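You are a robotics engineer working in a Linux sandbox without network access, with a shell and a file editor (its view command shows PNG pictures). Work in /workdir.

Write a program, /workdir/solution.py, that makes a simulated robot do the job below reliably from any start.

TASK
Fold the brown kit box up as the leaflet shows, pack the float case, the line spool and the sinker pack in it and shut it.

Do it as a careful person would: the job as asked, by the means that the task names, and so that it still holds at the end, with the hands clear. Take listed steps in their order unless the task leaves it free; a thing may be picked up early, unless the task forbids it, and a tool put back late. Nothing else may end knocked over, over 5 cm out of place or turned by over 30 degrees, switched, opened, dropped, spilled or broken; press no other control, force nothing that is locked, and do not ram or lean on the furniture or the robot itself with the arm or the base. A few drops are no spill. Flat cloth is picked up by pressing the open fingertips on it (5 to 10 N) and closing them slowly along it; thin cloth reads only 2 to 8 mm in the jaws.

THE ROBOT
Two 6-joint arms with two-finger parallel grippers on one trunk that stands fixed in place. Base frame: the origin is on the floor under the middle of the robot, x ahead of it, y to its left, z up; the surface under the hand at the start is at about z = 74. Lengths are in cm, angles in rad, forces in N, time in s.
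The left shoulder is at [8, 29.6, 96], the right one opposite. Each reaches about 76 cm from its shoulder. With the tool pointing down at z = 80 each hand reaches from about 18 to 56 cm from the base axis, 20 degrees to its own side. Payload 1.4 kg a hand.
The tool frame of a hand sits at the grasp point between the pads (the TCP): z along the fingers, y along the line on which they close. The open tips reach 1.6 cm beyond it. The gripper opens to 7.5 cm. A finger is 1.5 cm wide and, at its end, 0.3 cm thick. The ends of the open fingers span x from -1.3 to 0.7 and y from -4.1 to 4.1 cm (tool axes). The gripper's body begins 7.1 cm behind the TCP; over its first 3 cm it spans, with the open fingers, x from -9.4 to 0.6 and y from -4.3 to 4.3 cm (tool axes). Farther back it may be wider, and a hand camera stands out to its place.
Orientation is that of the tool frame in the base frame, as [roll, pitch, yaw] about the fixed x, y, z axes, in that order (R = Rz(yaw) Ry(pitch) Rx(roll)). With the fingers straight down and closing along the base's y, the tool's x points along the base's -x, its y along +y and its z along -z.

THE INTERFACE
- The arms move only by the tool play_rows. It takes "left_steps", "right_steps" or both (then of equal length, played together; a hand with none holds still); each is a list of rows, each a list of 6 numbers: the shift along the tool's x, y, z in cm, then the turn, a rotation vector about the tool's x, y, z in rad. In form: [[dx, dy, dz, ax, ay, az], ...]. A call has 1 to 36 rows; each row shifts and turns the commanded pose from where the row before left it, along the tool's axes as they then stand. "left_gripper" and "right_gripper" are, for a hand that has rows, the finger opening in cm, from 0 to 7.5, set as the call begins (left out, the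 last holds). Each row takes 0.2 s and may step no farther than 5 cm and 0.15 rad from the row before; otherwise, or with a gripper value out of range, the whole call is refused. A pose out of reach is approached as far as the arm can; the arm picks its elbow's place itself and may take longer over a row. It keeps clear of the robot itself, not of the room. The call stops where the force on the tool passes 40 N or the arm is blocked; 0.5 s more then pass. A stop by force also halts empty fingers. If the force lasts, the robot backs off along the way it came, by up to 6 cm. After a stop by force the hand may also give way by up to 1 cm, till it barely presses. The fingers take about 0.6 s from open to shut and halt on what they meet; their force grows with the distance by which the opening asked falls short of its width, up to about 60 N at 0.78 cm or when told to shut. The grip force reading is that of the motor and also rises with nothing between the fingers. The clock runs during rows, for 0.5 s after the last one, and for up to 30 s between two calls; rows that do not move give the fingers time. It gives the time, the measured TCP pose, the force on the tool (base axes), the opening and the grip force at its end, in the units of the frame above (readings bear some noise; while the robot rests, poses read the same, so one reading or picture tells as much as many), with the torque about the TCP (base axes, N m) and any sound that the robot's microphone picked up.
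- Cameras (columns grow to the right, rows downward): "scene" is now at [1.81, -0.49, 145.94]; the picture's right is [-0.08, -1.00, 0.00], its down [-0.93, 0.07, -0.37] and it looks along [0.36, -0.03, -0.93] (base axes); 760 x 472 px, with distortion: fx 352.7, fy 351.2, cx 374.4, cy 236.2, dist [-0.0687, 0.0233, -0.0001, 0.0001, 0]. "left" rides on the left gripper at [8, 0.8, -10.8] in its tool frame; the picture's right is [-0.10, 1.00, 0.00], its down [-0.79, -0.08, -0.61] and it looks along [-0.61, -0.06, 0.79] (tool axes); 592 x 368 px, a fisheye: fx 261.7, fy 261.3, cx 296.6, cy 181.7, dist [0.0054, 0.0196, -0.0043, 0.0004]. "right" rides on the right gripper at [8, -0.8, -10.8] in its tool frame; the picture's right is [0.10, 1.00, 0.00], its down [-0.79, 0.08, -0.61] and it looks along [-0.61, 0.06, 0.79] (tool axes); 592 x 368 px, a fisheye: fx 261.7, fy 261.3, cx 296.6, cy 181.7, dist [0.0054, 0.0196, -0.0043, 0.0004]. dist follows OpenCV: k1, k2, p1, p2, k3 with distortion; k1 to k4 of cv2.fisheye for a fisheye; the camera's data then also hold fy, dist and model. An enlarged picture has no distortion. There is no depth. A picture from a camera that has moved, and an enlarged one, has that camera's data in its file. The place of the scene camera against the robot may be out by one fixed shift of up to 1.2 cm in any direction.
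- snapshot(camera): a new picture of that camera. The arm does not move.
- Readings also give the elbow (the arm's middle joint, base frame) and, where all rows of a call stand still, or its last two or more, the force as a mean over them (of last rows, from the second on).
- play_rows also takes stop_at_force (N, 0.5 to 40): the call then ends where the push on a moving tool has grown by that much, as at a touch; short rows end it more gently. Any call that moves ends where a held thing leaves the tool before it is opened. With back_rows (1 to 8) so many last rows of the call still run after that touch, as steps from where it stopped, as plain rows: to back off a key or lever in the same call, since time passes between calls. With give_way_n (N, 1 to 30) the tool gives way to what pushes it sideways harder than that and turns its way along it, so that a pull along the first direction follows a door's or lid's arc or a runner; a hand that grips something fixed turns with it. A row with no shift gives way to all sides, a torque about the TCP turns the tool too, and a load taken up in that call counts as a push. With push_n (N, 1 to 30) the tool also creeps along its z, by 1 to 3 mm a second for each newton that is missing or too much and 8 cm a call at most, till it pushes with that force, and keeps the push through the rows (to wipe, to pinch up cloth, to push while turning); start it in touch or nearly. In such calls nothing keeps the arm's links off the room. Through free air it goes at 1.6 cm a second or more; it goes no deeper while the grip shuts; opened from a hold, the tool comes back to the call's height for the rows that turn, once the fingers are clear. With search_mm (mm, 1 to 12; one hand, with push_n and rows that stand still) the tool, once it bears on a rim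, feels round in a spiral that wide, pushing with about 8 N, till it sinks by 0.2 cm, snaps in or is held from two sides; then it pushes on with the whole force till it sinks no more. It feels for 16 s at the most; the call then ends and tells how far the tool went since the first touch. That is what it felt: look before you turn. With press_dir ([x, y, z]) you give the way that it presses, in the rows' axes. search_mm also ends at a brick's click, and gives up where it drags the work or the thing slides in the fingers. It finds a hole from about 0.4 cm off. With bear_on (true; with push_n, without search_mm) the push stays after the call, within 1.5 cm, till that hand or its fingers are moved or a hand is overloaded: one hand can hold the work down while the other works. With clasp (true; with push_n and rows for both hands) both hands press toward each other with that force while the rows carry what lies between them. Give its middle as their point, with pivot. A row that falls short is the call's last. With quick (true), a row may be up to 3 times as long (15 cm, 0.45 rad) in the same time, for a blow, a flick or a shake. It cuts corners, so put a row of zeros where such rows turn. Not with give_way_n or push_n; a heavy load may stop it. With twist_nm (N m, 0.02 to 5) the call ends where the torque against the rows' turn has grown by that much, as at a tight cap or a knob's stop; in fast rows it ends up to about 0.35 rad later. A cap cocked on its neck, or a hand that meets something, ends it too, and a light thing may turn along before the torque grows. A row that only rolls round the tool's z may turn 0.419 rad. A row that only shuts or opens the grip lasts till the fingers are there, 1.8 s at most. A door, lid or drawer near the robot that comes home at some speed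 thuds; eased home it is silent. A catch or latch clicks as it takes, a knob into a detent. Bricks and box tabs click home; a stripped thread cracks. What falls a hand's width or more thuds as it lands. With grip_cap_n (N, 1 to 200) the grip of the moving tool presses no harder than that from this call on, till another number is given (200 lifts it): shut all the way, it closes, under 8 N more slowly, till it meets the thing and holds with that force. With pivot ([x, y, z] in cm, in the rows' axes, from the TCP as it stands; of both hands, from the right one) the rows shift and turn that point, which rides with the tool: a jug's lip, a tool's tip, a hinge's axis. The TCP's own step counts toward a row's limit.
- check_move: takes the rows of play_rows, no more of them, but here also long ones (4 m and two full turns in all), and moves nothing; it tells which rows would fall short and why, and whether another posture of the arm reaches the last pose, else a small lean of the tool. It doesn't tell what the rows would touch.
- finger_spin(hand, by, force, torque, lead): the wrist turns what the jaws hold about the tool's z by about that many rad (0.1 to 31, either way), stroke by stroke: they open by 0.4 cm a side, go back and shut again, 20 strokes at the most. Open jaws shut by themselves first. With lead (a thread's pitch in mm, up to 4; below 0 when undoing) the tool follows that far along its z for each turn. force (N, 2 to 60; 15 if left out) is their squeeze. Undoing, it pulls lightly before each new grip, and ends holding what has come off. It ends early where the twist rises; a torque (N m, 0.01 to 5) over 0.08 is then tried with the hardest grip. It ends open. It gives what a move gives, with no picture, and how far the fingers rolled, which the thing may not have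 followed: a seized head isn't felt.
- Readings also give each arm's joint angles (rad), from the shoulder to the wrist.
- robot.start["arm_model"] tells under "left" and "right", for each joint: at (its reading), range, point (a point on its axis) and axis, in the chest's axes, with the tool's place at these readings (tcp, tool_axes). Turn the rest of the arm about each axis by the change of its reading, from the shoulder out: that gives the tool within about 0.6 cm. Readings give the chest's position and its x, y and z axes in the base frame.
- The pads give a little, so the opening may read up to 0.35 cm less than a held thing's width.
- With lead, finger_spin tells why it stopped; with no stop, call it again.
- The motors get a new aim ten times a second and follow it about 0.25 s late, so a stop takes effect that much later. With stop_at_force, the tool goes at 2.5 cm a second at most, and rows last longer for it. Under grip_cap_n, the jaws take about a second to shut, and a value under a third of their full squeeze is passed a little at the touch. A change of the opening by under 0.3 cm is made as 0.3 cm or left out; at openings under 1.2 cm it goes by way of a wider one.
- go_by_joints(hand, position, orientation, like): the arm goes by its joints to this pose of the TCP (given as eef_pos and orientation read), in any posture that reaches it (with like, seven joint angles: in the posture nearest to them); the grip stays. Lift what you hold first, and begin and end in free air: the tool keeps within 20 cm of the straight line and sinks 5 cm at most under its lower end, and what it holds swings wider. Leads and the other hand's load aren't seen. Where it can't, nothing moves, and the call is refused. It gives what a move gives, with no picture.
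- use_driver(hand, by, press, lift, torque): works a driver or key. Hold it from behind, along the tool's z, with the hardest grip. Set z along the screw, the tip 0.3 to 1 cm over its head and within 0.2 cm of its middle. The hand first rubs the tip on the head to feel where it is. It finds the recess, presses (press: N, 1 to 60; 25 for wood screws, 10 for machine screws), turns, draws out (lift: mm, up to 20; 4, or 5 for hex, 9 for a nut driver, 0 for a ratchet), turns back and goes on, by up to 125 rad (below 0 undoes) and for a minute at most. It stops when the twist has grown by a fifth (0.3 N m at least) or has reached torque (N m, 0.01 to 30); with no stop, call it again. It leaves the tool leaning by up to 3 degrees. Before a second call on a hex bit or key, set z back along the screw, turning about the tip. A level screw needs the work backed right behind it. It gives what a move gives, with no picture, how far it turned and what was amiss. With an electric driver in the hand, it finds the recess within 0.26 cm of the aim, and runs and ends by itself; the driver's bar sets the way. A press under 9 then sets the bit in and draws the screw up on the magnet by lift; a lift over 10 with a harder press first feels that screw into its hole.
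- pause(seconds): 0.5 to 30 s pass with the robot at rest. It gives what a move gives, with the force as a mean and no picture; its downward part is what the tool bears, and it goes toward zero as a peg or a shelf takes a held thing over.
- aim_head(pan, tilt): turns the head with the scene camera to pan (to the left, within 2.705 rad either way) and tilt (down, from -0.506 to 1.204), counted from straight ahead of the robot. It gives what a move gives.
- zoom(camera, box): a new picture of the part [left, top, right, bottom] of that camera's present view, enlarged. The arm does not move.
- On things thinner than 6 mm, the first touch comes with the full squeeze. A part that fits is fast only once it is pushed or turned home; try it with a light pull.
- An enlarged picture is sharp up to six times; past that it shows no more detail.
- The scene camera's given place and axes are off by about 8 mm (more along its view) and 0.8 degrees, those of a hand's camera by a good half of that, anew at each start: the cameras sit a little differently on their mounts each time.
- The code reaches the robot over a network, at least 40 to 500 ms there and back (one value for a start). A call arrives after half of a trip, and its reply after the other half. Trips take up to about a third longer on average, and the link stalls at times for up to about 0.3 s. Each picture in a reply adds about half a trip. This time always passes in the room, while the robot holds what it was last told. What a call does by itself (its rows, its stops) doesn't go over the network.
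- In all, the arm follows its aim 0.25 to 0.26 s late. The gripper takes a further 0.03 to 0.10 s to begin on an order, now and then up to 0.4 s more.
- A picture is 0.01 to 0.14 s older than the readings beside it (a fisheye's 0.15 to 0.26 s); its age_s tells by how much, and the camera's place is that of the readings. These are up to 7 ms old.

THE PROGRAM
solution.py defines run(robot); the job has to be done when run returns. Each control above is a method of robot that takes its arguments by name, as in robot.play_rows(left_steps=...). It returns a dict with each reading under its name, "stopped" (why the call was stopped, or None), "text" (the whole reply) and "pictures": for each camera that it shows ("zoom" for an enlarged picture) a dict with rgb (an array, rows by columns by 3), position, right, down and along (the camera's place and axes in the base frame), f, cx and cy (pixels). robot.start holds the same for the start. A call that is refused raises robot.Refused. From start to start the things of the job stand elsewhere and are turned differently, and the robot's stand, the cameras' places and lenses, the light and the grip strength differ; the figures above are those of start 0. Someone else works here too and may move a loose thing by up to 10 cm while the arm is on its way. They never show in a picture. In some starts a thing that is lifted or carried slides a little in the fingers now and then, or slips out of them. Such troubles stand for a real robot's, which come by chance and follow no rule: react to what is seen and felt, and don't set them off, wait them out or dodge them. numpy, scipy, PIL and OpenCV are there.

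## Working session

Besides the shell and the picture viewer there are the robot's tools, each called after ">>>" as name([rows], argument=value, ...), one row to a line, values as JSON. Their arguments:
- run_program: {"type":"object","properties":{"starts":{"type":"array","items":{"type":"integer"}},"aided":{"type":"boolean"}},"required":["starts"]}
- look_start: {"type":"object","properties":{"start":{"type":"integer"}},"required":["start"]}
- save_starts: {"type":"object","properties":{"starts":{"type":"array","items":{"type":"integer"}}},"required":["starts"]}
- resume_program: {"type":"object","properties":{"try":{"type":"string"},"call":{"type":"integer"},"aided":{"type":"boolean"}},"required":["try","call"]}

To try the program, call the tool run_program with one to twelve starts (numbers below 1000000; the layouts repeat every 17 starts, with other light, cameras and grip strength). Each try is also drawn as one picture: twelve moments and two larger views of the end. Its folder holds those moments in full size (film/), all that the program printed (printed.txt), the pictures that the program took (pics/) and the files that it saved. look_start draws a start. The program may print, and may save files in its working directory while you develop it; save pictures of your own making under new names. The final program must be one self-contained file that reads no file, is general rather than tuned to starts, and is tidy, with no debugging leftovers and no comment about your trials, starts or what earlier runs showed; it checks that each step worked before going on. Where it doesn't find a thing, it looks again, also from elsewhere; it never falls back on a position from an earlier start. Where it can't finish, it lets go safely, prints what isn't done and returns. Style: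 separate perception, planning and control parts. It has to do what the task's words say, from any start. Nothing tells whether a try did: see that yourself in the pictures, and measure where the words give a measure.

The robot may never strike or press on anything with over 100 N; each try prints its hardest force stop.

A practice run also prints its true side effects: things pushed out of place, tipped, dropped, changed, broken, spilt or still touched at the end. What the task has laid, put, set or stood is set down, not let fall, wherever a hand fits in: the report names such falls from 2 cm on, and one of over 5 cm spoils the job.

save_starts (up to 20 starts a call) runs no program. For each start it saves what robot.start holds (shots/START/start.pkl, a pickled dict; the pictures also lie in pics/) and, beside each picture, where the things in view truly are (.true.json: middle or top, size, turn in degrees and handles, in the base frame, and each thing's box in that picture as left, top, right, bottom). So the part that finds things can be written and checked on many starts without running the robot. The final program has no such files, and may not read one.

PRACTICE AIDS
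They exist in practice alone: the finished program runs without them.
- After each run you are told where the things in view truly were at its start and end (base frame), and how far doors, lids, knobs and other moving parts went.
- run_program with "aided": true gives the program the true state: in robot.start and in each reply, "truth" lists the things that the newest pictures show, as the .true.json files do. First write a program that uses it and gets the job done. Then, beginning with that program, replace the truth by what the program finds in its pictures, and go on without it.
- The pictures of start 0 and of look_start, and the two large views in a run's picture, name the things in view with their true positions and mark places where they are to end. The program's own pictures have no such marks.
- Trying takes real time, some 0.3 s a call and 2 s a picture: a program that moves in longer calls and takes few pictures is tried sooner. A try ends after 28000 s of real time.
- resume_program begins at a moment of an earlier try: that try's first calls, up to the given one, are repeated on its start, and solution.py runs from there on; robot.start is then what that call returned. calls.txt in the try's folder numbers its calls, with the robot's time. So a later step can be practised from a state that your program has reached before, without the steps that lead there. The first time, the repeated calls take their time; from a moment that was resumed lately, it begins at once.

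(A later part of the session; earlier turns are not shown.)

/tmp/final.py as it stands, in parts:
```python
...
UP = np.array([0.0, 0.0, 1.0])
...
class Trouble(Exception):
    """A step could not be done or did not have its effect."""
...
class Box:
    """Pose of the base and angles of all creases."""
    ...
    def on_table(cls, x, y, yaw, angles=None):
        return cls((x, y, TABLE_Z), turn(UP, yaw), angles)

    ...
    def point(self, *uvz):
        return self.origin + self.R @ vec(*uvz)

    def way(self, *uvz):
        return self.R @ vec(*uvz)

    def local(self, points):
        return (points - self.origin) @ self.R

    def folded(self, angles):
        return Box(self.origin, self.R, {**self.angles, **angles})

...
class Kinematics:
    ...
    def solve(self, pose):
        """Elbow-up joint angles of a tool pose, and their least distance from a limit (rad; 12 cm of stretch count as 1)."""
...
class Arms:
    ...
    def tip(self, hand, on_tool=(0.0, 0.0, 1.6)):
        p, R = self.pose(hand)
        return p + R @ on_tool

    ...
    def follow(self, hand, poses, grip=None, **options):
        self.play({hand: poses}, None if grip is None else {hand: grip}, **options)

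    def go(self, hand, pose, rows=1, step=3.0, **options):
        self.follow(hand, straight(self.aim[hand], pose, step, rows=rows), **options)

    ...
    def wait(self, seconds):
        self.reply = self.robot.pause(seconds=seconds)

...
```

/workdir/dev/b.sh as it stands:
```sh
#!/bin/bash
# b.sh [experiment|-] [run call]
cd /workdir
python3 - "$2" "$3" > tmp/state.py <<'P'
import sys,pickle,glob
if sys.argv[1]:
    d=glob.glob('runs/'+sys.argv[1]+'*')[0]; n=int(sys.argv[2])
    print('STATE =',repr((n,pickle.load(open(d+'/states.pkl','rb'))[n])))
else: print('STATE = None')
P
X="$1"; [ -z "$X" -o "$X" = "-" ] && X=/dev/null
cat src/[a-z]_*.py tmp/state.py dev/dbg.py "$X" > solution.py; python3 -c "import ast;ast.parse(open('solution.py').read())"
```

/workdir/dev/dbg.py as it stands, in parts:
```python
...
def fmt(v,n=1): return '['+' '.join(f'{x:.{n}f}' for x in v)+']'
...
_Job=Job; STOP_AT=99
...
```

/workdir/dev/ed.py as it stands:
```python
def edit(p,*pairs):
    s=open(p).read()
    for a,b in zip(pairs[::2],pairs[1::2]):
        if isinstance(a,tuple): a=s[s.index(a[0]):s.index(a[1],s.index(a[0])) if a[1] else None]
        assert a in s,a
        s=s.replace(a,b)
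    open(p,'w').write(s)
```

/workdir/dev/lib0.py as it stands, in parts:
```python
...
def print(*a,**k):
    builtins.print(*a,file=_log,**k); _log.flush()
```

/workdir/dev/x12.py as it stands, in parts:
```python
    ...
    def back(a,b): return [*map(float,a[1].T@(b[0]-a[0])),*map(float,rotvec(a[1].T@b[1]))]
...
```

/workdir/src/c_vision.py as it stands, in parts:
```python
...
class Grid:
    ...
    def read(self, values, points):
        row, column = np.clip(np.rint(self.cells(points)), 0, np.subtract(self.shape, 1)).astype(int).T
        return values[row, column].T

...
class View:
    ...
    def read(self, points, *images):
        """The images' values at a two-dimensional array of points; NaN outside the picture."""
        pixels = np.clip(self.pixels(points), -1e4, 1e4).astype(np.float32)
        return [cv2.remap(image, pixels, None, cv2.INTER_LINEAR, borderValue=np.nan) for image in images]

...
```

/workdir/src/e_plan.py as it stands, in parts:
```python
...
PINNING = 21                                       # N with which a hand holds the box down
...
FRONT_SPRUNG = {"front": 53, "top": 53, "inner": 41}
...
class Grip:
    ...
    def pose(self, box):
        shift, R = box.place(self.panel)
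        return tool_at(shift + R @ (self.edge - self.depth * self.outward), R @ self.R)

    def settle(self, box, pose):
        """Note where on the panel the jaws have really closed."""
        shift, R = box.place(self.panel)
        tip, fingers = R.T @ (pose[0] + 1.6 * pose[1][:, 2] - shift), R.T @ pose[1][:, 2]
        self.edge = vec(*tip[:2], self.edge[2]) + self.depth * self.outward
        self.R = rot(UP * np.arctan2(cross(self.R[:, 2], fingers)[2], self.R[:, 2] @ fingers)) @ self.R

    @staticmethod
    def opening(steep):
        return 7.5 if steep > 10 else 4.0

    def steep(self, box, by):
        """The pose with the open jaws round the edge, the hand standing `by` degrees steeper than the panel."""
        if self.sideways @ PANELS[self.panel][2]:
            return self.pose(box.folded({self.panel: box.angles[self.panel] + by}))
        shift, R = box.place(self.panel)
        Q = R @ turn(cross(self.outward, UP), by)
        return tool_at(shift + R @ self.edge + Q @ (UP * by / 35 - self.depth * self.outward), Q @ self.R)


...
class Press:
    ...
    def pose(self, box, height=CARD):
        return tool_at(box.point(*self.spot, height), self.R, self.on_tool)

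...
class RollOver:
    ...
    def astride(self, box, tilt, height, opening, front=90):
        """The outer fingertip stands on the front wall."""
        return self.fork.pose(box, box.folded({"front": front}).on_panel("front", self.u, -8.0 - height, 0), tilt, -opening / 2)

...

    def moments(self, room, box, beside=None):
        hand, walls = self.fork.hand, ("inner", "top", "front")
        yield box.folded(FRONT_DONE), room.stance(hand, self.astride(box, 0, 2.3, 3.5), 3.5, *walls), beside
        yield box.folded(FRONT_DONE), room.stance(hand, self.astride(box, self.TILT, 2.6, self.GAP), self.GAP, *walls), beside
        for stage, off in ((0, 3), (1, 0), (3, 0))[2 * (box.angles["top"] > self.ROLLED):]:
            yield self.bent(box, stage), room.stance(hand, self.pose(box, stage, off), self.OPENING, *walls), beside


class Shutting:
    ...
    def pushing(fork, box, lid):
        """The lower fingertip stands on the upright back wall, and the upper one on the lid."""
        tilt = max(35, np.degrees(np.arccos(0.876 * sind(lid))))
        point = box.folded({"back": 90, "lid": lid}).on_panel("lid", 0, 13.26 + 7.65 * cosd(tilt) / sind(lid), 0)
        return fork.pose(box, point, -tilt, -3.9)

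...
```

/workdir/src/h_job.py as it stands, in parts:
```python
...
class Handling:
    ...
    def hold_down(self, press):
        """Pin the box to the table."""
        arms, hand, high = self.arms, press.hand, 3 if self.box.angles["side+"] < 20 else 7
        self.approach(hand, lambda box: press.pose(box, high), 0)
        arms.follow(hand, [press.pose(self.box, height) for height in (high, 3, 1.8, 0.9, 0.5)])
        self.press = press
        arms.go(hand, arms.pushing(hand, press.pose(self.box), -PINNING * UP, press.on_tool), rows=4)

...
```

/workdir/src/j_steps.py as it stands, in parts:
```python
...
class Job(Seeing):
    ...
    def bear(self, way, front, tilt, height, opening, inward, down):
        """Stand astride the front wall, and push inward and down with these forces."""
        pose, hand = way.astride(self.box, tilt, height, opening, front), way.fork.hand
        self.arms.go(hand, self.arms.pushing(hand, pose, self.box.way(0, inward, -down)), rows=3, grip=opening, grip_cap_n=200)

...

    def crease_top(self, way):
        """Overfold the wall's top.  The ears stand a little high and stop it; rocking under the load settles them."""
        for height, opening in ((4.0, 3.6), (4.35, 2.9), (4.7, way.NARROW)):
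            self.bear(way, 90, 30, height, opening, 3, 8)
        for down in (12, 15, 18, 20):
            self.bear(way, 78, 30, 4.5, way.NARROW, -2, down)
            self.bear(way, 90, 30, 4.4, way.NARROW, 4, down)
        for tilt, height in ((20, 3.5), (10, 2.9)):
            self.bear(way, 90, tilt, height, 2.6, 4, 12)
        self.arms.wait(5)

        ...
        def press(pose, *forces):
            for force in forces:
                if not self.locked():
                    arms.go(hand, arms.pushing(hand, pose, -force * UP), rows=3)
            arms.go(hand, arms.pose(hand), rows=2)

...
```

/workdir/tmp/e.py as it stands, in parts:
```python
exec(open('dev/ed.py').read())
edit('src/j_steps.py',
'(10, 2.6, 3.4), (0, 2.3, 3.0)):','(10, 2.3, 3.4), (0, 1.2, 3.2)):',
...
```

```bash
cd /workdir && python3 - <<'E'
import glob,re
# fingertip places during the rocking in all aided logs
for f in sorted(glob.glob('runs/0[6-8]*/log.txt')):
    t=open(f).read()
    m=re.search(r'== 10 lock.*?(?=\n== 11|\Z)',t,re.S)
    if not m or 'T=' not in m[0].split('\n',1)[-1]: continue
    L=[l for l in m[0].split('\n') if l.startswith('  #')]
    i=next((i for i,l in enumerate(L) if re.search(r' [lr]28\[',l)),None)
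    if i is None or len(L)<i+12: continue
    o=[]
    for l in L[i+3:i+12]:
        g=re.search(r'\[(\S+) (\S+) (\S+)\]',l); o.append(f'{g[2]}/{g[3]}')
    print(f[5:17],' '.join(o))
E
```

```text
069_start13/ -7.4/4.4 -7.4/4.1 -7.3/2.9 3.2/2.4 -7.7/2.1 -7.2/2.5 -7.0/1.9 -7.0/0.9 -7.5/1.1
070_start0/l -7.5/4.2 -7.6/4.1 -7.9/2.3 -7.2/2.8 -7.1/2.3 -7.0/1.5 -7.4/1.6 3.1/2.4 -7.5/1.7
070_start12/ -7.1/4.0 0.4/2.3 -7.2/4.0 0.3/2.3 -7.5/3.6 -7.2/3.5 0.4/2.3 -7.7/2.2 -7.7/1.6
070_start15/ -7.4/4.2 -7.4/4.1 -7.3/2.7 2.3/3.0 -7.3/2.7 2.9/2.4 -7.7/2.3 -7.0/2.5 -6.9/2.2
070_start3/l -7.3/4.8 3.0/2.5 -7.4/4.2 -7.4/3.5 -7.7/1.8 -7.2/2.2 -7.0/1.4 -7.0/0.3 -7.7/0.9
070_start4/l 3.2/2.0 -7.1/3.5 -7.3/2.6 -7.4/2.1 -7.3/1.6 -6.9/1.1 -6.8/0.8 -6.7/0.4 -7.2/0.6
070_start8/l 0.8/2.1 -7.2/4.3 -7.5/3.6 -7.7/2.4 -7.7/2.3 -7.1/2.6 -7.0/1.6 -6.9/0.7 -7.3/1.2
071_start3/l -7.2/4.8 -8.1/4.5 -8.2/4.4 -8.3/4.3 -8.3/4.2 -7.4/4.7 -7.2/4.6 -7.0/4.5 -6.9/4.2
072_start3/l -7.3/4.7 -8.1/4.4 -7.6/4.5 -8.2/4.2 -7.7/4.2 -8.2/4.0 -7.7/4.0 -7.2/3.6 -7.1/3.0
073_start3/l -7.2/4.8 -8.3/4.5 -7.4/4.5 -8.0/4.4 -7.5/4.4 -8.1/4.3 -7.6/4.4 -8.1/4.3 -7.6/4.4
074_start17/ -7.4/4.7 0.9/2.2 -7.4/4.6 -8.2/4.4 -7.7/4.4 -8.2/4.3 -7.8/4.3 -8.2/4.1 -7.7/4.0
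074_start18/ -7.3/4.8 -8.5/4.5 -7.6/4.6 -8.1/4.4 -7.7/4.5 -8.2/4.4 -7.7/4.4 -8.2/4.3 -7.7/4.4
074_start21/ -7.2/4.5 -7.8/4.3 -7.2/4.3 -7.9/4.0 -7.3/4.1 -8.1/3.4 -7.3/2.9 -7.9/2.1 -7.3/2.1
074_start26/ -7.4/4.9 -8.9/4.2 -8.0/4.3 -8.5/4.1 -8.1/4.2 -8.6/4.1 -8.1/4.1 -8.6/4.0 -8.1/4.0
074_start29/ -7.3/4.4 -7.5/4.9 2.9/2.3 -8.4/4.3 -7.3/3.9 -8.0/3.5 -7.4/3.6 -8.3/3.1 -7.5/2.8
074_start30/ -7.3/4.5 -7.9/4.3 -7.5/4.4 -8.0/4.2 -7.5/4.2 -8.0/4.0 -7.4/4.3 2.9/2.4 -7.2/3.9
074_start33/ -7.5/4.2 3.0/2.6 -7.6/4.2 -8.1/4.0 -7.5/4.0 -8.2/3.7 -7.6/3.4 -8.3/3.0 -7.6/2.8
076_start21/ -7.3/5.3 2.9/2.3 -7.2/4.6 -7.8/4.3 -7.2/4.4 -7.8/4.1 -7.3/4.1 -7.9/2.5 -7.3/2.3
077_start35/ -7.3/4.7 -9.1/4.2 -7.3/4.2 -8.0/4.0 -7.6/4.0 -8.0/3.8 -7.5/3.8 -8.0/3.6 -7.5/3.7
077_start36/ 3.2/2.5 -7.2/4.0 -7.3/4.2 3.2/2.3 -7.4/4.1 -7.9/3.9 -7.4/4.0 -8.0/3.7 -7.3/4.1
077_start39/ -6.7/4.3 2.9/2.6 -6.8/4.1 -7.1/4.0 -7.4/3.8 2.9/2.6 -7.5/3.8 -7.9/3.6 -7.4/3.8
077_start40/ 3.3/2.4 -7.1/4.5 -7.3/4.4 -7.7/4.4 3.3/2.4 -8.2/4.2 -7.5/4.0 -8.1/3.7 -7.6/3.7
077_start41/ -7.2/4.9 -8.9/4.3 -7.9/4.4 -8.4/4.2 -7.9/4.3 -8.4/4.1 -8.0/4.2 -8.4/4.1 -7.9/4.2
077_start43/ -7.5/4.7 -8.7/4.4 -7.6/4.5 -8.5/4.3 -8.0/4.4 -8.5/4.2 -8.1/4.3 -8.5/4.2 -8.1/4.2
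077_start44/ -7.2/4.4 -7.9/4.2 -7.3/4.8 2.9/2.4 -7.2/4.0 -7.7/3.8 -7.2/3.9 -7.8/3.6 -7.2/3.7
077_start45/ -7.4/4.6 -8.2/4.3 -7.7/4.4 -7.5/4.8 3.1/2.4 -8.2/3.8 -7.6/3.7 -8.2/3.3 -7.6/3.2
077_start48/ -7.1/5.0 -8.3/4.6 -7.4/4.7 -8.0/4.5 -7.5/4.6 -8.0/4.4 -7.6/4.5 -8.0/4.4 -7.5/4.5
077_start50/ -7.5/4.3 -7.4/4.6 3.4/1.9 -8.4/4.2 -7.3/4.2 -8.1/3.9 -7.6/4.0 -8.0/3.8 -7.5/3.9
080_start43/ -7.3/4.7 -8.6/4.3 -7.5/4.4 -8.2/4.3 -7.6/4.3 -8.2/4.1 -7.6/4.2 -8.2/4.1 -7.6/4.2
081_start100 -7.2/4.7 -8.2/4.2 -7.5/4.2 -8.1/4.0 -7.6/4.1 -8.1/3.8 -7.6/4.0 -8.2/3.7 -7.6/3.9
081_start101 -6.9/4.0 -7.1/4.0 -7.5/3.8 -8.0/3.6 -7.5/3.7 -8.1/3.5 -7.5/3.6 -8.2/3.2 -7.5/3.1
081_start103 -7.3/4.2 2.8/2.5 -7.5/4.1 -8.0/4.0 -7.5/4.1 -8.0/3.8 -7.5/3.7 -8.2/3.4 -7.5/3.0
081_start104 3.0/2.2 -7.0/4.5 -7.2/4.3 -7.3/4.5 3.0/2.2 -8.0/4.2 -7.4/4.2 -8.1/3.8 -7.5/3.7
081_start106 2.9/2.2 -6.9/4.4 -7.3/5.1 2.9/2.3 -7.2/4.6 -7.9/3.9 -7.3/4.0 -8.1/3.4 -7.3/3.3
081_start107 -7.3/4.5 3.3/2.5 -7.3/4.5 -7.9/4.2 -7.4/4.4 -7.9/4.1 -7.4/4.2 -7.9/4.0 -7.4/4.1
081_start108 3.2/2.2 -7.2/4.0 -7.6/3.9 3.2/2.1 -7.6/4.0 -8.1/3.8 -7.6/3.9 -8.2/3.6 -7.6/3.5
081_start109 -7.1/4.5 0.6/2.3 -7.3/4.4 -7.8/4.2 -7.4/4.3 -7.8/4.0 -7.4/4.1 -7.8/3.9 -7.4/4.0
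081_start110 -7.4/4.4 3.4/2.2 -7.4/4.5 -8.1/4.1 -7.6/4.1 -8.1/3.9 -7.6/3.9 -8.2/3.4 -7.5/2.9
081_start111 -7.5/4.7 3.0/2.3 -7.4/4.6 -8.0/4.2 -7.4/4.3 -8.1/4.0 -7.5/4.0 -8.3/3.5 -7.5/2.8
083_start102 -7.4/4.9 -8.6/4.4 -7.7/4.5 -8.4/4.4 -8.0/4.5 -8.4/4.3 -8.0/4.4 -8.4/4.3 -8.0/4.3
083_start105 -7.3/4.7 -8.4/4.2 -7.4/4.3 -8.1/4.0 -7.6/4.1 -8.1/3.9 -7.6/4.0 -8.2/3.8 -7.6/4.0
083_start108 -7.6/4.3 3.2/2.2 -7.6/4.3 -8.1/4.1 -7.4/4.2 -8.3/3.5 -7.5/3.1 -8.1/2.8 -7.6/2.7
083_start112 -6.7/4.1 -7.0/4.2 2.8/2.7 -7.1/4.2 -7.4/4.2 -8.1/3.9 -7.3/3.9 -8.1/3.6 -7.5/3.7
083_start113 -7.3/4.8 -8.1/4.4 -7.6/4.5 -8.1/4.4 -7.7/4.3 -7.5/4.7 3.0/2.4 -8.2/3.8 -7.5/3.6
083_start114 -7.3/4.8 3.0/2.5 -7.3/4.6 -8.2/4.2 -7.3/4.0 -7.8/3.8 -7.4/3.9 -8.1/3.6 -7.4/3.8
083_start115 -7.5/4.4 -8.1/4.2 -7.4/4.7 2.8/2.4 -7.5/4.1 -8.0/3.9 -7.5/4.0 -8.1/3.7 -7.5/3.8
083_start116 -7.2/4.7 -8.3/4.4 -7.4/4.4 -8.0/4.1 -7.5/4.2 -8.0/4.1 -7.4/4.1 -8.0/3.9 -7.5/4.0
083_start117 -7.3/4.6 -8.4/4.2 -7.3/4.3 -8.1/4.0 -7.5/3.9 -8.0/3.7 -7.5/3.8 -8.1/3.6 -7.5/3.7
083_start118 -7.3/4.7 -8.8/4.1 -7.5/4.1 -8.1/3.9 -7.6/4.0 -8.1/3.8 -7.7/3.9 -8.1/3.8 -7.7/3.8
087_start220 -7.3/4.6 -8.2/4.3 -7.5/4.3 -8.0/4.1 -7.6/4.1 -8.0/3.9 -7.5/4.0 -8.1/3.8 -7.4/4.3
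```

```bash
cd /workdir && python3 - <<'E'
exec(open('dev/ed.py').read())
edit('src/j_steps.py',
'''            self.bear(way, 90, 30, 4.4, way.NARROW, 4, down)
        for tilt, height''',
'''            self.bear(way, 90, 30, 4.4, way.NARROW, 4, down)
            self.keep_upright(way)
        for tilt, height''',
'''    def crease_top(self, way):''',
'''    def keep_upright(self, way):
        """The load may topple the front wall outward; then ease off and push it back."""
        for inward in (4, 7, 10):
            if not way.toppled(self.box, self.arms.tip(way.fork.hand)):
                return
            self.bear(way, 90, 30, 4.7, way.NARROW, inward, 4)
            self.bear(way, 90, 30, 4.4, way.NARROW, 4, 10)
        raise Trouble("the front wall does not stay upright")

    def crease_top(self, way):''')
edit('src/e_plan.py',
'''    def moments(self, room, box, beside=None):
        hand, walls = self.fork.hand, ("inner", "top", "front")''',
'''    @staticmethod
    def toppled(box, tip):
        """Whether the front wall leans out, with the narrow jaws astride it and their tips' middle here."""
        return box.local(tip)[1] < -8.5

    def moments(self, room, box, beside=None):
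        hand, walls = self.fork.hand, ("inner", "top", "front")''')
edit('src/h_job.py',
'''        arms.go(hand, arms.pushing(hand, press.pose(self.box), -PINNING * UP, press.on_tool), rows=4)''',
'''        arms.follow(hand, [arms.pushing(hand, press.pose(self.box), -force * UP, press.on_tool) for force in (0, 2, 4, 6, 10, 15, PINNING)])''')
E
cat > dev/x60.py <<'E'
STOP_AT=11
def _roll(J,way):
    A=J.arms; hand=way.fork.hand
    A.reply=A.robot.r.start
    J.box=Box.on_table(35.8,-0.1,179.3,J.box.angles).folded(FRONT_SPRUNG)
    A.aim[hand]=A.pushing(hand,way.astride(J.box,30,4.4,way.NARROW,90),J.box.way(0,4,-20))
    A.sent[hand]=A.calibration[hand].read(A.aim[hand],A.kinematics[hand].solve(A.aim[hand])[0],0*A.LAG)
    print('tip',fmt(J.box.local(A.tip(hand))))
_crease=_Job.crease_top
def _cr(J,way):
    if getattr(J,'once',0): return _crease(J,way)
    J.once=1
    J.keep_upright(way)
    for tilt, height in ((20, 3.5), (10, 2.9)):
        J.bear(way, 90, tilt, height, 2.6, 4, 12)
    J.arms.wait(5)
Job.roll_inner_wall=_roll; Job.crease_top=_cr
_run2=run
def run(robot):
    _run2(robot); builtins.print(open('log.txt').read()[-3500:])
E
dev/b.sh dev/x60.py 087_start220 234
```

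```text
(no output)
```

>>> resume_program(try="086_start220", call=234, aided=true)

```text
start 220: the program ran to its end; ended at 546 s after 37 calls; force stops 0; side effects: kit box front is still touched; kit box inner is still touched; picture: runs/092_start220/film.png
truly, at the start (base frame, cm): brown kit box middle [45.5, 18.1, 74.1], turned -150.0 degrees; float case middle [43.2, 42.5, 74.9], turned 2.0 degrees; brown kit box inside top [45.6, 17.9, 74.3], turned -150.0 degrees; line spool middle [58.7, 41.5, 74.8], turned -101.0 degrees; sinker pack middle [42.8, -27.9, 74.9], turned -82.0 degrees; brown kit box right front ear middle [30.5, 21.9, 74.1], turned to -0.0 degrees (shut 90.0, open 0.0); brown kit box inner wall middle [37.4, 32.4, 74.1], turned to -0.0 degrees (shut 90.0, open 0.0); brown kit box right back ear middle [41.1, 3.3, 74.1], turned to 0.0 degrees (shut 90.0, open 0.0); brown kit box wall top middle [38.8, 29.9, 74.1], turned to -0.0 degrees (shut 90.0, open 0.0); brown kit box front wall middle [40.2, 27.4, 74.1], turned to -0.0 degrees (shut 90.0, open 0.0); brown kit box right side middle [35.8, 12.5, 74.1], turned to 0.0 degrees (shut 90.0, open 0.0); brown kit box right lid wing middle [47.2, -5.4, 74.1], turned to 0.0 degrees (shut 90.0, open 0.0); brown kit box left front ear middle [49.9, 33.0, 74.1], turned to -0.0 degrees (shut 90.0, open 0.0); brown kit box back wall middle [50.9, 8.8, 74.1], turned to -0.0 degrees (shut 90.0, open 0.0); brown kit box lid middle [55.9, -0.1, 74.1], turned to 0.0 degrees (shut 90.0, open 0.0); brown kit box left side middle [55.3, 23.6, 74.1], turned to 0.0 degrees (shut 90.0, open 0.0)
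truly, at the end (base frame, cm): brown kit box middle [35.7, -0.3, 74.2], turned 179.0 degrees; float case middle [43.2, 42.5, 74.9], turned 2.0 degrees; brown kit box inside top [35.7, -0.4, 74.4], turned 179.0 degrees; line spool middle [58.7, 41.5, 74.8], turned -101.0 degrees; sinker pack middle [51.6, -33.8, 74.9], turned -90.0 degrees; brown kit box inner wall middle [35.8, 7.2, 76.9], turned to 100.7 degrees (shut 90.0, open 0.0); brown kit box wall top middle [35.8, 7.5, 79.4], turned to 79.8 degrees (shut 90.0, open 0.0); brown kit box front wall middle [35.8, 7.9, 76.8], turned to 90.0 degrees (shut 90.0, open 0.0); brown kit box left front ear middle [41.6, 7.4, 76.8], turned to 89.6 degrees (shut 90.0, open 0.0); brown kit box right front ear middle [30.2, 7.7, 76.7], turned to 89.6 degrees (shut 90.0, open 0.0); brown kit box right back ear middle [29.8, -7.9, 76.7], turned to 91.8 degrees (shut 90.0, open 0.0); brown kit box right side middle [27.1, -0.1, 76.8], turned to 91.5 degrees (shut 90.0, open 0.0); brown kit box left side middle [44.4, -0.4, 76.7], turned to 88.8 degrees (shut 90.0, open 0.0); brown kit box back wall middle [35.4, -11.0, 74.2], turned to -0.6 degrees (shut 90.0, open 0.0); brown kit box right lid wing middle [25.1, -21.1, 76.2], turned to 1.3 degrees (shut 90.0, open 0.0); brown kit box left back ear middle [41.4, -8.1, 76.8], turned to 91.5 degrees (shut 90.0, open 0.0)
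truly, parts that move: brown kit box right front ear turns from 90 (shut) to 0 (open) degrees: -0 at the start, -0 to 92.6 on the way, 89.6 at the end; brown kit box inner wall turns from 90 (shut) to 0 (open) degrees: -0 at the start, -0 to 109.7 on the way, 100.7 at the end; brown kit box right back ear turns from 90 (shut) to 0 (open) degrees: 0 at the start, 0 to 91.9 on the way, 91.8 at the end; brown kit box wall top turns from 90 (shut) to 0 (open) degrees: -0 at the start, -0 to 110.4 on the way, 79.8 at the end; brown kit box front wall turns from 90 (shut) to 0 (open) degrees: -0 at the start, -0 to 90.6 on the way, 90 at the end; brown kit box right side turns from 90 (shut) to 0 (open) degrees: 0 at the start, 0 to 92 on the way, 91.5 at the end; brown kit box right lid wing turns from 90 (shut) to 0 (open) degrees: 0 at the start, 0 to 1.3 on the way, 1.3 at the end; brown kit box left front ear turns from 90 (shut) to 0 (open) degrees: -0 at the start, -0 to 97.7 on the way, 89.6 at the end
0.4 4.0]
  #236 494s l3[1.8 -7.1 5.6] F[-1 3 -1] w2.2/1 F=90 T=62 fe+=90 s-=84 fe-=97
  #237 495s l3[1.9 -7.1 5.5] F[-0 5 -14] w2.1/0 
  #238 497s l3[1.8 -6.9 5.3] F[-1 9 -21] w2.6/0 T=67 I=6 fe-=98
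  #239 498s l3[1.8 -6.8 5.0] F[-1 7 -23] w2.6/0 T=70 I=16 s-=86
  #241 505s l3[1.8 -6.6 4.8] F[-1 5 -19] w3.3/0 F=89 T=76 I=22 s-=87 fe-=95
  #242 506s l3[1.7 -7.3 4.9] F[1 2 -16] w2.4/7 I=24 fe-=93
  #243 508s l1[1.7 -7.7 5.0] F[1 2 -16] w0.0/40 T=93 I=9 s-=90 fe-=92
  #244 509s l1[1.7 -7.7 5.0] F[1 1 -17] w0.0/39 
  #245 510s l3[1.6 -7.7 5.1] F[-1 1 -10] w0.0/40 
  #246 511s l3[1.6 -7.8 5.0] F[1 1 -16] w0.0/40 
  #247 512s l2[1.4 -7.4 5.7] F[-1 1 0] w0.0/40 T=84 fe-=91
  #248 515s l8[1.6 -7.4 4.2] F[1 1 0] w2.8/1 F=90 I=11
  #249 516s l3[1.6 -7.5 3.2] F[1 -1 -11] w2.8/4 T=98 I=23
  #250 518s l3[1.7 -7.6 2.7] F[1 -0 -16] w2.9/7 I=31
  #251 519s l3[1.8 -7.7 2.5] F[1 -1 -24] w2.9/10 T=99
  #252 521s l4[1.6 -7.2 3.1] F[-1 2 -3] w2.9/10 
  #253 523s l7[1.6 -6.7 1.8] F[-2 3 -7] w3.1/3 I=47
  #254 524s l3[1.6 -7.4 1.9] F[-1 1 0] w2.2/7 T=98 I=60
  #255 525s l1[1.6 -7.3 1.9] F[0 2 1] w2.0/49 T=91 I=69 fe-=90
  #256 527s l3[1.6 -6.5 1.6] F[1 3 -6] w3.3/3 T=92 I=53
  #257 528s l3[1.6 -7.4 1.6] F[-0 1 1] w2.3/12 T=96 I=62
  #258 529s l1[1.6 -7.4 1.7] F[1 3 3] w1.8/46 T=81 I=84
  #259 530s l3[1.6 -6.5 1.5] F[2 1 -3] w3.3/2 T=85 I=62 B[35.7 -0.2]179
  #260 532s l3[1.5 -7.3 1.5] F[2 -1 2] w2.3/4 T=90 I=71 B[35.7 -0.1]179
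  #261 533s l1[1.6 -7.8 1.6] F[3 0 1] w0.9/44 T=70 I=110 s-=88
  #262 534s l1[1.7 -7.9 1.6] F[0 2 2] w0.9/15 
  #263 536s l3[1.6 -7.9 1.4] F[-0 1 -9] w0.9/12 T=73 I=107
  #264 538s l3[1.6 -7.9 1.2] F[-2 2 -16] w0.9/13 T=80 I=100 heard: click, click
  #265 539s l2[1.7 -7.9 1.4] F[-3 4 2] w0.9/12 
  #266 540s l1[1.5 -7.7 1.5] F[-2 1 -1] w2.9/0 I=99
  #267 541s l3[-0.1 -7.4 2.2] F[-2 2 0] w2.9/0 
  #268 542s l1[-0.1 -7.9 2.3] F[0 1 -1] w0.9/59 I=100 B[35.8 -0.1]179
  #269 544s r3[8.7 2.5 2.9] F[-1 -3 1] w0.2/58 B=-1 B[35.7 -0.3]179/1
  #270 545s r1[8.8 2.3 3.2] F[0 1 0] w4.0/0  B[35.7 -0.3]179
  #271 546s r3[9.0 5.9 6.2] F[0 1 2] w4.0/0 
== 11 fold the back wall #271 546s (35.8,-0.1,179) F=90 T=80 I=101 B=-1 L=14 fl=21 s+=92 w+=1 fe+=90 be+=92 s-=89 fe-=90 be-=92 B[35.7 -0.3]179
Traceback (most recent call last):
File "solution.py", line 2770, in run
File "solution.py", line 2626, in run
File "solution.py", line 2755, in attempt
SystemError: stop

END 271 546s cpu 1 F=90 T=80 I=101 B=-1 L=14 fl=21 s+=92 w+=1 fe+=90 be+=92 s-=89 fe-=90 be-=92 B[35.7 -0.3]179
```

```bash
cd /workdir && python3 - <<'E'
exec(open('dev/ed.py').read())
edit('src/j_steps.py',
'''            self.bear(way, 78, 30, 4.5, way.NARROW, -2, down)
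            self.bear(way, 90, 30, 4.4, way.NARROW, 4, down)
            self.keep_upright(way)
''',
'''            self.rock(way, down)
''',
'''    def keep_upright(self, way):
        """The load may topple the front wall outward; then ease off and push it back."""
        for inward in (4, 7, 10):
            if not way.toppled(self.box, self.arms.tip(way.fork.hand)):
                return
            self.bear(way, 90, 30, 4.7, way.NARROW, inward, 4)
            self.bear(way, 90, 30, 4.4, way.NARROW, 4, 10)
        raise Trouble("the front wall does not stay upright")
''',
'''    def rock(self, way, down):
        """Lean the front wall out till its top has sunk, and stand it up again; ease off where the load keeps it from rising."""
        for front in (78, 68, 58):
            self.bear(way, front, 30, 4.5, way.NARROW, -2, down)
            if way.sunk(self.box, self.arms.tip(way.fork.hand)):
                break
        for inward, load in ((4, down), (7, 12), (9, 8), (9, 4)):
            self.bear(way, 90, 30, 4.4, way.NARROW, inward, load)
            if way.upright(self.box, self.arms.tip(way.fork.hand)):
                return
        raise Trouble("the front wall does not stand up")
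''')
edit('src/e_plan.py',
'''    @staticmethod
    def toppled(box, tip):
        """Whether the front wall leans out, with the narrow jaws astride it and their tips' middle here."""
        return box.local(tip)[1] < -8.5
''',
'''    @staticmethod
    def sunk(box, tip):
        """Whether the wall's top lies level, judged by the point between the tips of the narrow jaws astride it."""
        return box.local(tip)[2] < 4.9

    @staticmethod
    def upright(box, tip):
        """Whether the front wall stands, judged by the same point."""
        return box.local(tip)[1] > -8.5
''')
E
cat > dev/x60.py <<'E'
STOP_AT=11
def _roll(J,way):
    A=J.arms; hand=way.fork.hand
    A.reply=A.robot.r.start
    J.box=Box.on_table(35.8,-0.1,179.3,J.box.angles).folded(FRONT_SPRUNG)
    A.aim[hand]=A.pushing(hand,way.astride(J.box,30,4.7,way.NARROW,90),J.box.way(0,3,-8))
    A.sent[hand]=A.calibration[hand].read(A.aim[hand],A.kinematics[hand].solve(A.aim[hand])[0],0*A.LAG)
    print('tip',fmt(J.box.local(A.tip(hand))))
_crease=_Job.crease_top
def _cr(J,way):
    if getattr(J,'once',0): return _crease(J,way)
    J.once=1
    for down in (12,15,18,20): J.rock(way,down)
    for tilt, height in ((20, 3.5), (10, 2.9)):
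        J.bear(way, 90, tilt, height, 2.6, 4, 12)
    J.arms.wait(5)
Job.roll_inner_wall=_roll; Job.crease_top=_cr
E
dev/b.sh dev/x60.py 087_start220 234
```

```text
(no output)
```

>>> resume_program(try="086_start220", call=226, aided=true)

```text
start 220: the program ran to its end; ended at 1204 s after 468 calls; force stops 0; side effects: none; picture: runs/093_start220/film.png
truly, at the start (base frame, cm): brown kit box middle [45.5, 18.1, 74.1], turned -150.0 degrees; float case middle [43.2, 42.5, 74.9], turned 2.0 degrees; brown kit box inside top [45.6, 17.9, 74.3], turned -150.0 degrees; line spool middle [58.7, 41.5, 74.8], turned -101.0 degrees; sinker pack middle [42.8, -27.9, 74.9], turned -82.0 degrees; brown kit box right front ear middle [30.5, 21.9, 74.1], turned to -0.0 degrees (shut 90.0, open 0.0); brown kit box inner wall middle [37.4, 32.4, 74.1], turned to -0.0 degrees (shut 90.0, open 0.0); brown kit box right back ear middle [41.1, 3.3, 74.1], turned to 0.0 degrees (shut 90.0, open 0.0); brown kit box wall top middle [38.8, 29.9, 74.1], turned to -0.0 degrees (shut 90.0, open 0.0); brown kit box front wall middle [40.2, 27.4, 74.1], turned to -0.0 degrees (shut 90.0, open 0.0); brown kit box right side middle [35.8, 12.5, 74.1], turned to 0.0 degrees (shut 90.0, open 0.0); brown kit box right lid wing middle [47.2, -5.4, 74.1], turned to 0.0 degrees (shut 90.0, open 0.0); brown kit box left front ear middle [49.9, 33.0, 74.1], turned to -0.0 degrees (shut 90.0, open 0.0); brown kit box back wall middle [50.9, 8.8, 74.1], turned to -0.0 degrees (shut 90.0, open 0.0); brown kit box lid middle [55.9, -0.1, 74.1], turned to 0.0 degrees (shut 90.0, open 0.0); brown kit box left side middle [55.3, 23.6, 74.1], turned to 0.0 degrees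 (shut 90.0, open 0.0)
truly, at the end (base frame, cm): brown kit box middle [4.9, -55.2, 81.3], turned 167.0 degrees; float case middle [43.2, 42.5, 74.9], turned 2.0 degrees; brown kit box inside top [4.7, -55.3, 81.2], turned 167.0 degrees; line spool middle [58.7, 41.5, 74.8], turned -101.0 degrees; sinker pack middle [51.7, -34.0, 74.9], turned -89.0 degrees; brown kit box front wall middle [9.8, -62.5, 86.2], turned to 47.5 degrees (shut 90.0, open 0.0); brown kit box right front ear middle [3.9, -61.8, 90.4], turned to 82.7 degrees (shut 90.0, open 0.0); brown kit box wall top middle [9.9, -65.3, 86.7], turned to -8.0 degrees (shut 90.0, open 0.0); brown kit box right side middle [-2.1, -55.8, 88.4], turned to 67.2 degrees (shut 90.0, open 0.0); brown kit box inner wall middle [10.3, -68.0, 87.5], turned to -1.3 degrees (shut 90.0, open 0.0); brown kit box back wall middle [-1.6, -49.0, 75.5], turned to -0.2 degrees (shut 90.0, open 0.0); yellow core pin middle [46.0, -65.9, 75.5], turned -90.0 degrees; blue core pin middle [46.0, -70.3, 75.5], turned -90.0 degrees
truly, parts that move: brown kit box right front ear turns from 90 (shut) to 0 (open) degrees: -0 at the start, -0 to 114 on the way, 82.7 at the end; brown kit box inner wall turns from 90 (shut) to 0 (open) degrees: -0 at the start, -6.2 to 13 on the way, -1.3 at the end; brown kit box right back ear turns from 90 (shut) to 0 (open) degrees: 0 at the start, 0 to 91.9 on the way, 79.6 at the end; brown kit box wall top turns from 90 (shut) to 0 (open) degrees: -0 at the start, -38.9 to 154.6 on the way, -8 at the end; brown kit box front wall turns from 90 (shut) to 0 (open) degrees: -0 at the start, -6.1 to 90.9 on the way, 47.5 at the end; brown kit box right side turns from 90 (shut) to 0 (open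) degrees: 0 at the start, 0 to 92.2 on the way, 67.2 at the end; brown kit box right lid wing turns from 90 (shut) to 0 (open) degrees: 0 at the start, 0 to 1.3 on the way, 1.3 at the end; brown kit box left front ear turns from 90 (shut) to 0 (open) degrees: -0 at the start, -0 to 103.3 on the way, 83.2 at the end
```

```bash
cd /workdir && cut -c1-130 runs/093_start220/log.txt | head -34
```

```text
== 10 lock the inner wall #235 0s (36.1,-0.2,180) F=91 T=55 I=10 L=14 fl=21 s+=92 w+=1 fe+=103 be+=92 s-=83 fe-=98 be-=92 B[35.7 -
tip [1.9 -7.1 5.6]
  #236 483s l3[1.7 -8.6 5.2] F[0 1 -15] w2.2/1 F=78 T=69 fe+=89 fe-=88
  #237 485s l3[1.9 -10.2 4.4] F[0 3 -11] w2.2/2 F=55 T=96 I=8 s-=86 fe-=86
  #238 486s l3[1.9 -8.3 5.2] F[0 6 -14] w2.2/0 F=76 T=77 I=4 s-=84 fe-=87
  #239 487s l3[1.9 -10.5 4.1] F[1 2 -11] w2.2/0 F=51 T=105 I=6 s-=90
  #240 489s l3[1.9 -10.3 4.1] F[-1 13 -19] w2.2/0 F=50 T=108 I=5 fe-=93
  #241 490s l3[1.9 -7.1 5.5] F[-1 6 -10] w2.2/0 F=91 T=63 I=2 fe+=92 s-=84 fe-=98
  #242 491s l3[2.0 -10.8 3.8] F[3 3 -18] w2.2/2 F=47 T=110 I=3 fe+=90 s-=91 fe-=88
  #243 493s l3[2.0 -10.4 4.0] F[-0 13 -18] w2.1/0 T=111 I=2 fe-=92
  #244 494s l3[1.9 -7.4 5.5] F[-1 4 -10] w2.1/0 F=88 T=68 s-=84 fe-=94
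  #245 495s l3[2.0 -11.9 3.1] F[1 6 -13] w2.2/0 F=31 T=118 fe+=91 s-=91 fe-=88
  #246 497s l3[2.2 -12.2 0.8] F[2 8 -7] w2.1/0 F=-0 T=148 I=6 s-=84 fe-=91
  #247 498s l3[2.5 -9.0 3.0] F[-0 4 -2] w2.1/0 F=10 T=140 I=5 fe+=94 fe-=93
  #248 499s l3[2.4 -7.1 4.5] F[0 4 -2] w2.2/0 F=18 T=134 fe+=100 fe-=97
  #249 501s l3[2.4 -6.9 2.9] F[-0 1 -3] w2.6/0 F=7 T=148 I=7
  #250 502s l3[2.4 -6.8 2.1] F[-1 2 -3] w2.6/0 F=4 T=153 fe-=98
  #252 509s l3[2.4 -6.6 1.8] F[-3 3 -4] w3.3/1 T=155
  #253 510s l3[2.1 -7.8 2.2] F[-1 -1 -0] w2.2/0 F=6 T=150 s-=82 fe-=98
  #254 516s l1[2.1 -8.1 2.2] F[-1 -1 -7] w0.6/58 F=-4 fe+=90 fe-=90 B[35.7 -0.1]179/1
  #255 518s l1[2.1 -8.0 2.2] F[-0 -0 -2] w0.7/15 
  #256 519s l3[2.1 -8.1 2.1] F[-0 -0 -8] w0.7/14 
  #257 521s l3[2.1 -8.0 2.2] F[0 -2 -13] w0.8/14 F=-2 fe+=92 fe-=92 B[35.7 -0.1]179
  #258 522s l2[2.2 -7.6 2.5] F[1 0 -1] w0.2/19 F=9 T=92 I=1 fe-=85
  #259 525s l8[1.9 -7.2 4.8] F[0 -0 -2] w2.7/0 F=0 T=96 fe+=89
  #260 526s l3[1.9 -7.2 4.4] F[0 -0 -14] w2.6/0 T=98 fe+=91
  #261 528s l3[2.0 -7.2 4.2] F[0 -3 -25] w2.5/0 T=99 fe+=93
  #262 529s l3[2.3 -7.1 3.5] F[-1 -6 -29] w2.5/0 T=101 I=2 fe+=95
  #263 531s l4[2.1 -6.5 4.6] F[-1 0 -1] w2.7/0 
  #264 533s l7[1.8 -5.7 1.1] F[-1 2 0] w3.3/0 F=16 T=94
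  #265 534s l3[1.8 -7.5 2.0] F[-1 -0 0] w2.2/0 T=92
  #266 535s l1[1.8 -7.5 2.0] F[-0 0 0] w0.0/41 fe+=93 B[35.7 -0.0]179
  #267 536s l1[1.8 -7.5 2.0] F[0 -0 -1] w0.0/40 
  #268 537s l3[1.9 -7.9 0.3] F[0 -1 -1] w0.0/40 
```

```bash
cd /workdir && python3 - <<'E'
import glob,re
o=[]
for f in sorted(glob.glob('runs/0[7-8]*/log.txt')):
    t=open(f).read()
    m=re.search(r'== 10 lock.*?(?=\n== 11|\Z)',t,re.S)
    if not m: continue
    L=m[0].split('\n')
    i=next((i for i,l in enumerate(L) if re.search(r' [lr]28\[',l)),None)
    if i is None: continue
    # last line at the roll's opening
    js=[j for j in range(i,min(i+5,len(L))) if re.search(r' w4\.[1-5]/',L[j])]
    if not js: continue
    g=re.search(r'\[(\S+) (\S+) (\S+)\].* w(\S+)/',L[js[-1]]); w=float(g[4])
    o.append((round(float(g[3])-w/4,1),round(float(g[2])-w*.433,1),f[5:17]))
print(len(o),sorted(o)[::6],sorted(o)[-8:])
E
grep -n "trouble\|^!!\|not done\|^END" runs/093_start220/log.txt | cut -c1-150 | head -20; grep -o "#[0-9]* .*B\[.*" runs/093_start220/log.txt | awk '{print $1,$3,$4,$5,$(NF-1),$NF}' | sed -n '1,200p' | awk 'NR%3==0' | tail -22
```

```text
49 [(2.8, -8.4, '081_start101'), (3.2, -8.2, '070_start4/l'), (3.4, -8.3, '083_start115'), (3.6, -8.4, '074_start17/'), (3.6, -8.3, '077_start50/'), (3.6, -8.2, '077_start41/'), (3.7, -8.3, '077_start35/'), (3.8, -8.3, '071_start3/l'), (4.0, -8.1, '077_start48/')] [(3.8, -8.3, '070_start3/l'), (3.8, -8.3, '071_start3/l'), (3.8, -8.3, '072_start3/l'), (3.8, -8.3, '083_start113'), (3.8, -8.3, '087_start220'), (3.8, -8.1, '083_start116'), (3.9, -8.3, '083_start105'), (4.0, -8.1, '077_start48/')]
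181:!! 416 stopped in row 3 (left hand): the held thing left the tool; the commanded pose is now the measured one [-0 -1 1] [1 2 0]
197:trouble: the tabs have not clicked
244:!! 481 stopped in row 3 (left hand): the held thing left the tool; the commanded pose is now the measured one [0 0 -0] [-1 0 2]
256:!! 492 stopped in row 2 (left hand): the held thing left the tool; the commanded pose is now the measured one [1 1 0] [0 0 0]
263:!! 498 stopped in row 3 (left hand): the held thing left the tool; the commanded pose is now the measured one [-0 0 -1] [-1 -0 0]
327:!! 562 stopped in row 3 (left hand): the held thing left the tool; the commanded pose is now the measured one [-0 2 -0] [1 -0 1]
379:!! 614 stopped in row 3 (left hand): the held thing left the tool; the commanded pose is now the measured one [0 2 0] [-0 -2 1]
428:trouble: the tabs have not clicked
457:trouble: the front wall does not stand up
460:!! 693 left hand out of reach, approached as far as the arm can: row 3 (row 3: joint 4 at its end (1 is at the should [0 -1 1] [2 -3 22]
465:trouble: the box is not found again
466:not done: lock the inner wall; fold the back wall; fold wing+; fold wing-; fold the flap; put the box ready for packing; pack the float case; pack
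469:END 702 1204s cpu 6 F=48 T=-8 I=-1 L=18 fl=21 s+=67 w+=1 fe+=83 be+=80 s-=80 fe-=83 be-=91 B[11.0 -54.7]77/95
#437 l12[11.8 -41.4 25.4] B[35.7 0.0]180
#450 r4[9.1 3.4 2.6] B[37.3 -0.1]179
#457 l3[2.7 -7.0 5.0] B[37.8 -1.1]177/1
#462 l3[2.8 -9.9 1.8] B[37.5 -0.6]178
#469 l3[2.7 -7.9 3.8] B[37.3 -0.4]178
#474 l4[2.9 -10.3 0.9] B[37.1 -0.2]179/1
#481 l3[2.9 -9.9 1.8] B[37.3 0.2]179/1
#490 l8[2.3 -8.6 2.9] B[37.4 -0.4]178
#498 l3[2.0 -9.8 1.7] B[38.0 -0.1]178/1
#523 l7[2.8 -6.7 2.3] B[37.8 -0.8]177
#534 l4[2.8 -7.7 3.1] B[37.8 -0.7]177
#551 l1[2.8 -8.1 2.9] B[37.8 -0.7]177
#557 l3[2.9 -8.3 2.6] B[37.8 -0.8]177
#563 r5[9.3 3.5 2.3] B[37.9 -0.8]177
#572 l3[2.8 -8.5 2.4] B[37.9 -0.7]178
#576 l3[2.8 -8.4 2.2] B[37.9 -0.7]178
#588 l3[2.8 -8.5 2.2] B[37.9 -0.8]177
#614 l3[3.1 -8.9 2.6] B[38.1 -0.7]177
#628 l3[2.9 -8.4 2.3] B[38.1 -0.8]177
#665 r3[8.9 2.8 3.0] B[38.0 -0.8]178
#690 l3[16.1 -39.8 23.8] B[38.7 -1.3]177
#702 r1[10.8 -8.2 -19.1] B[11.0 -54.7]77/95
```

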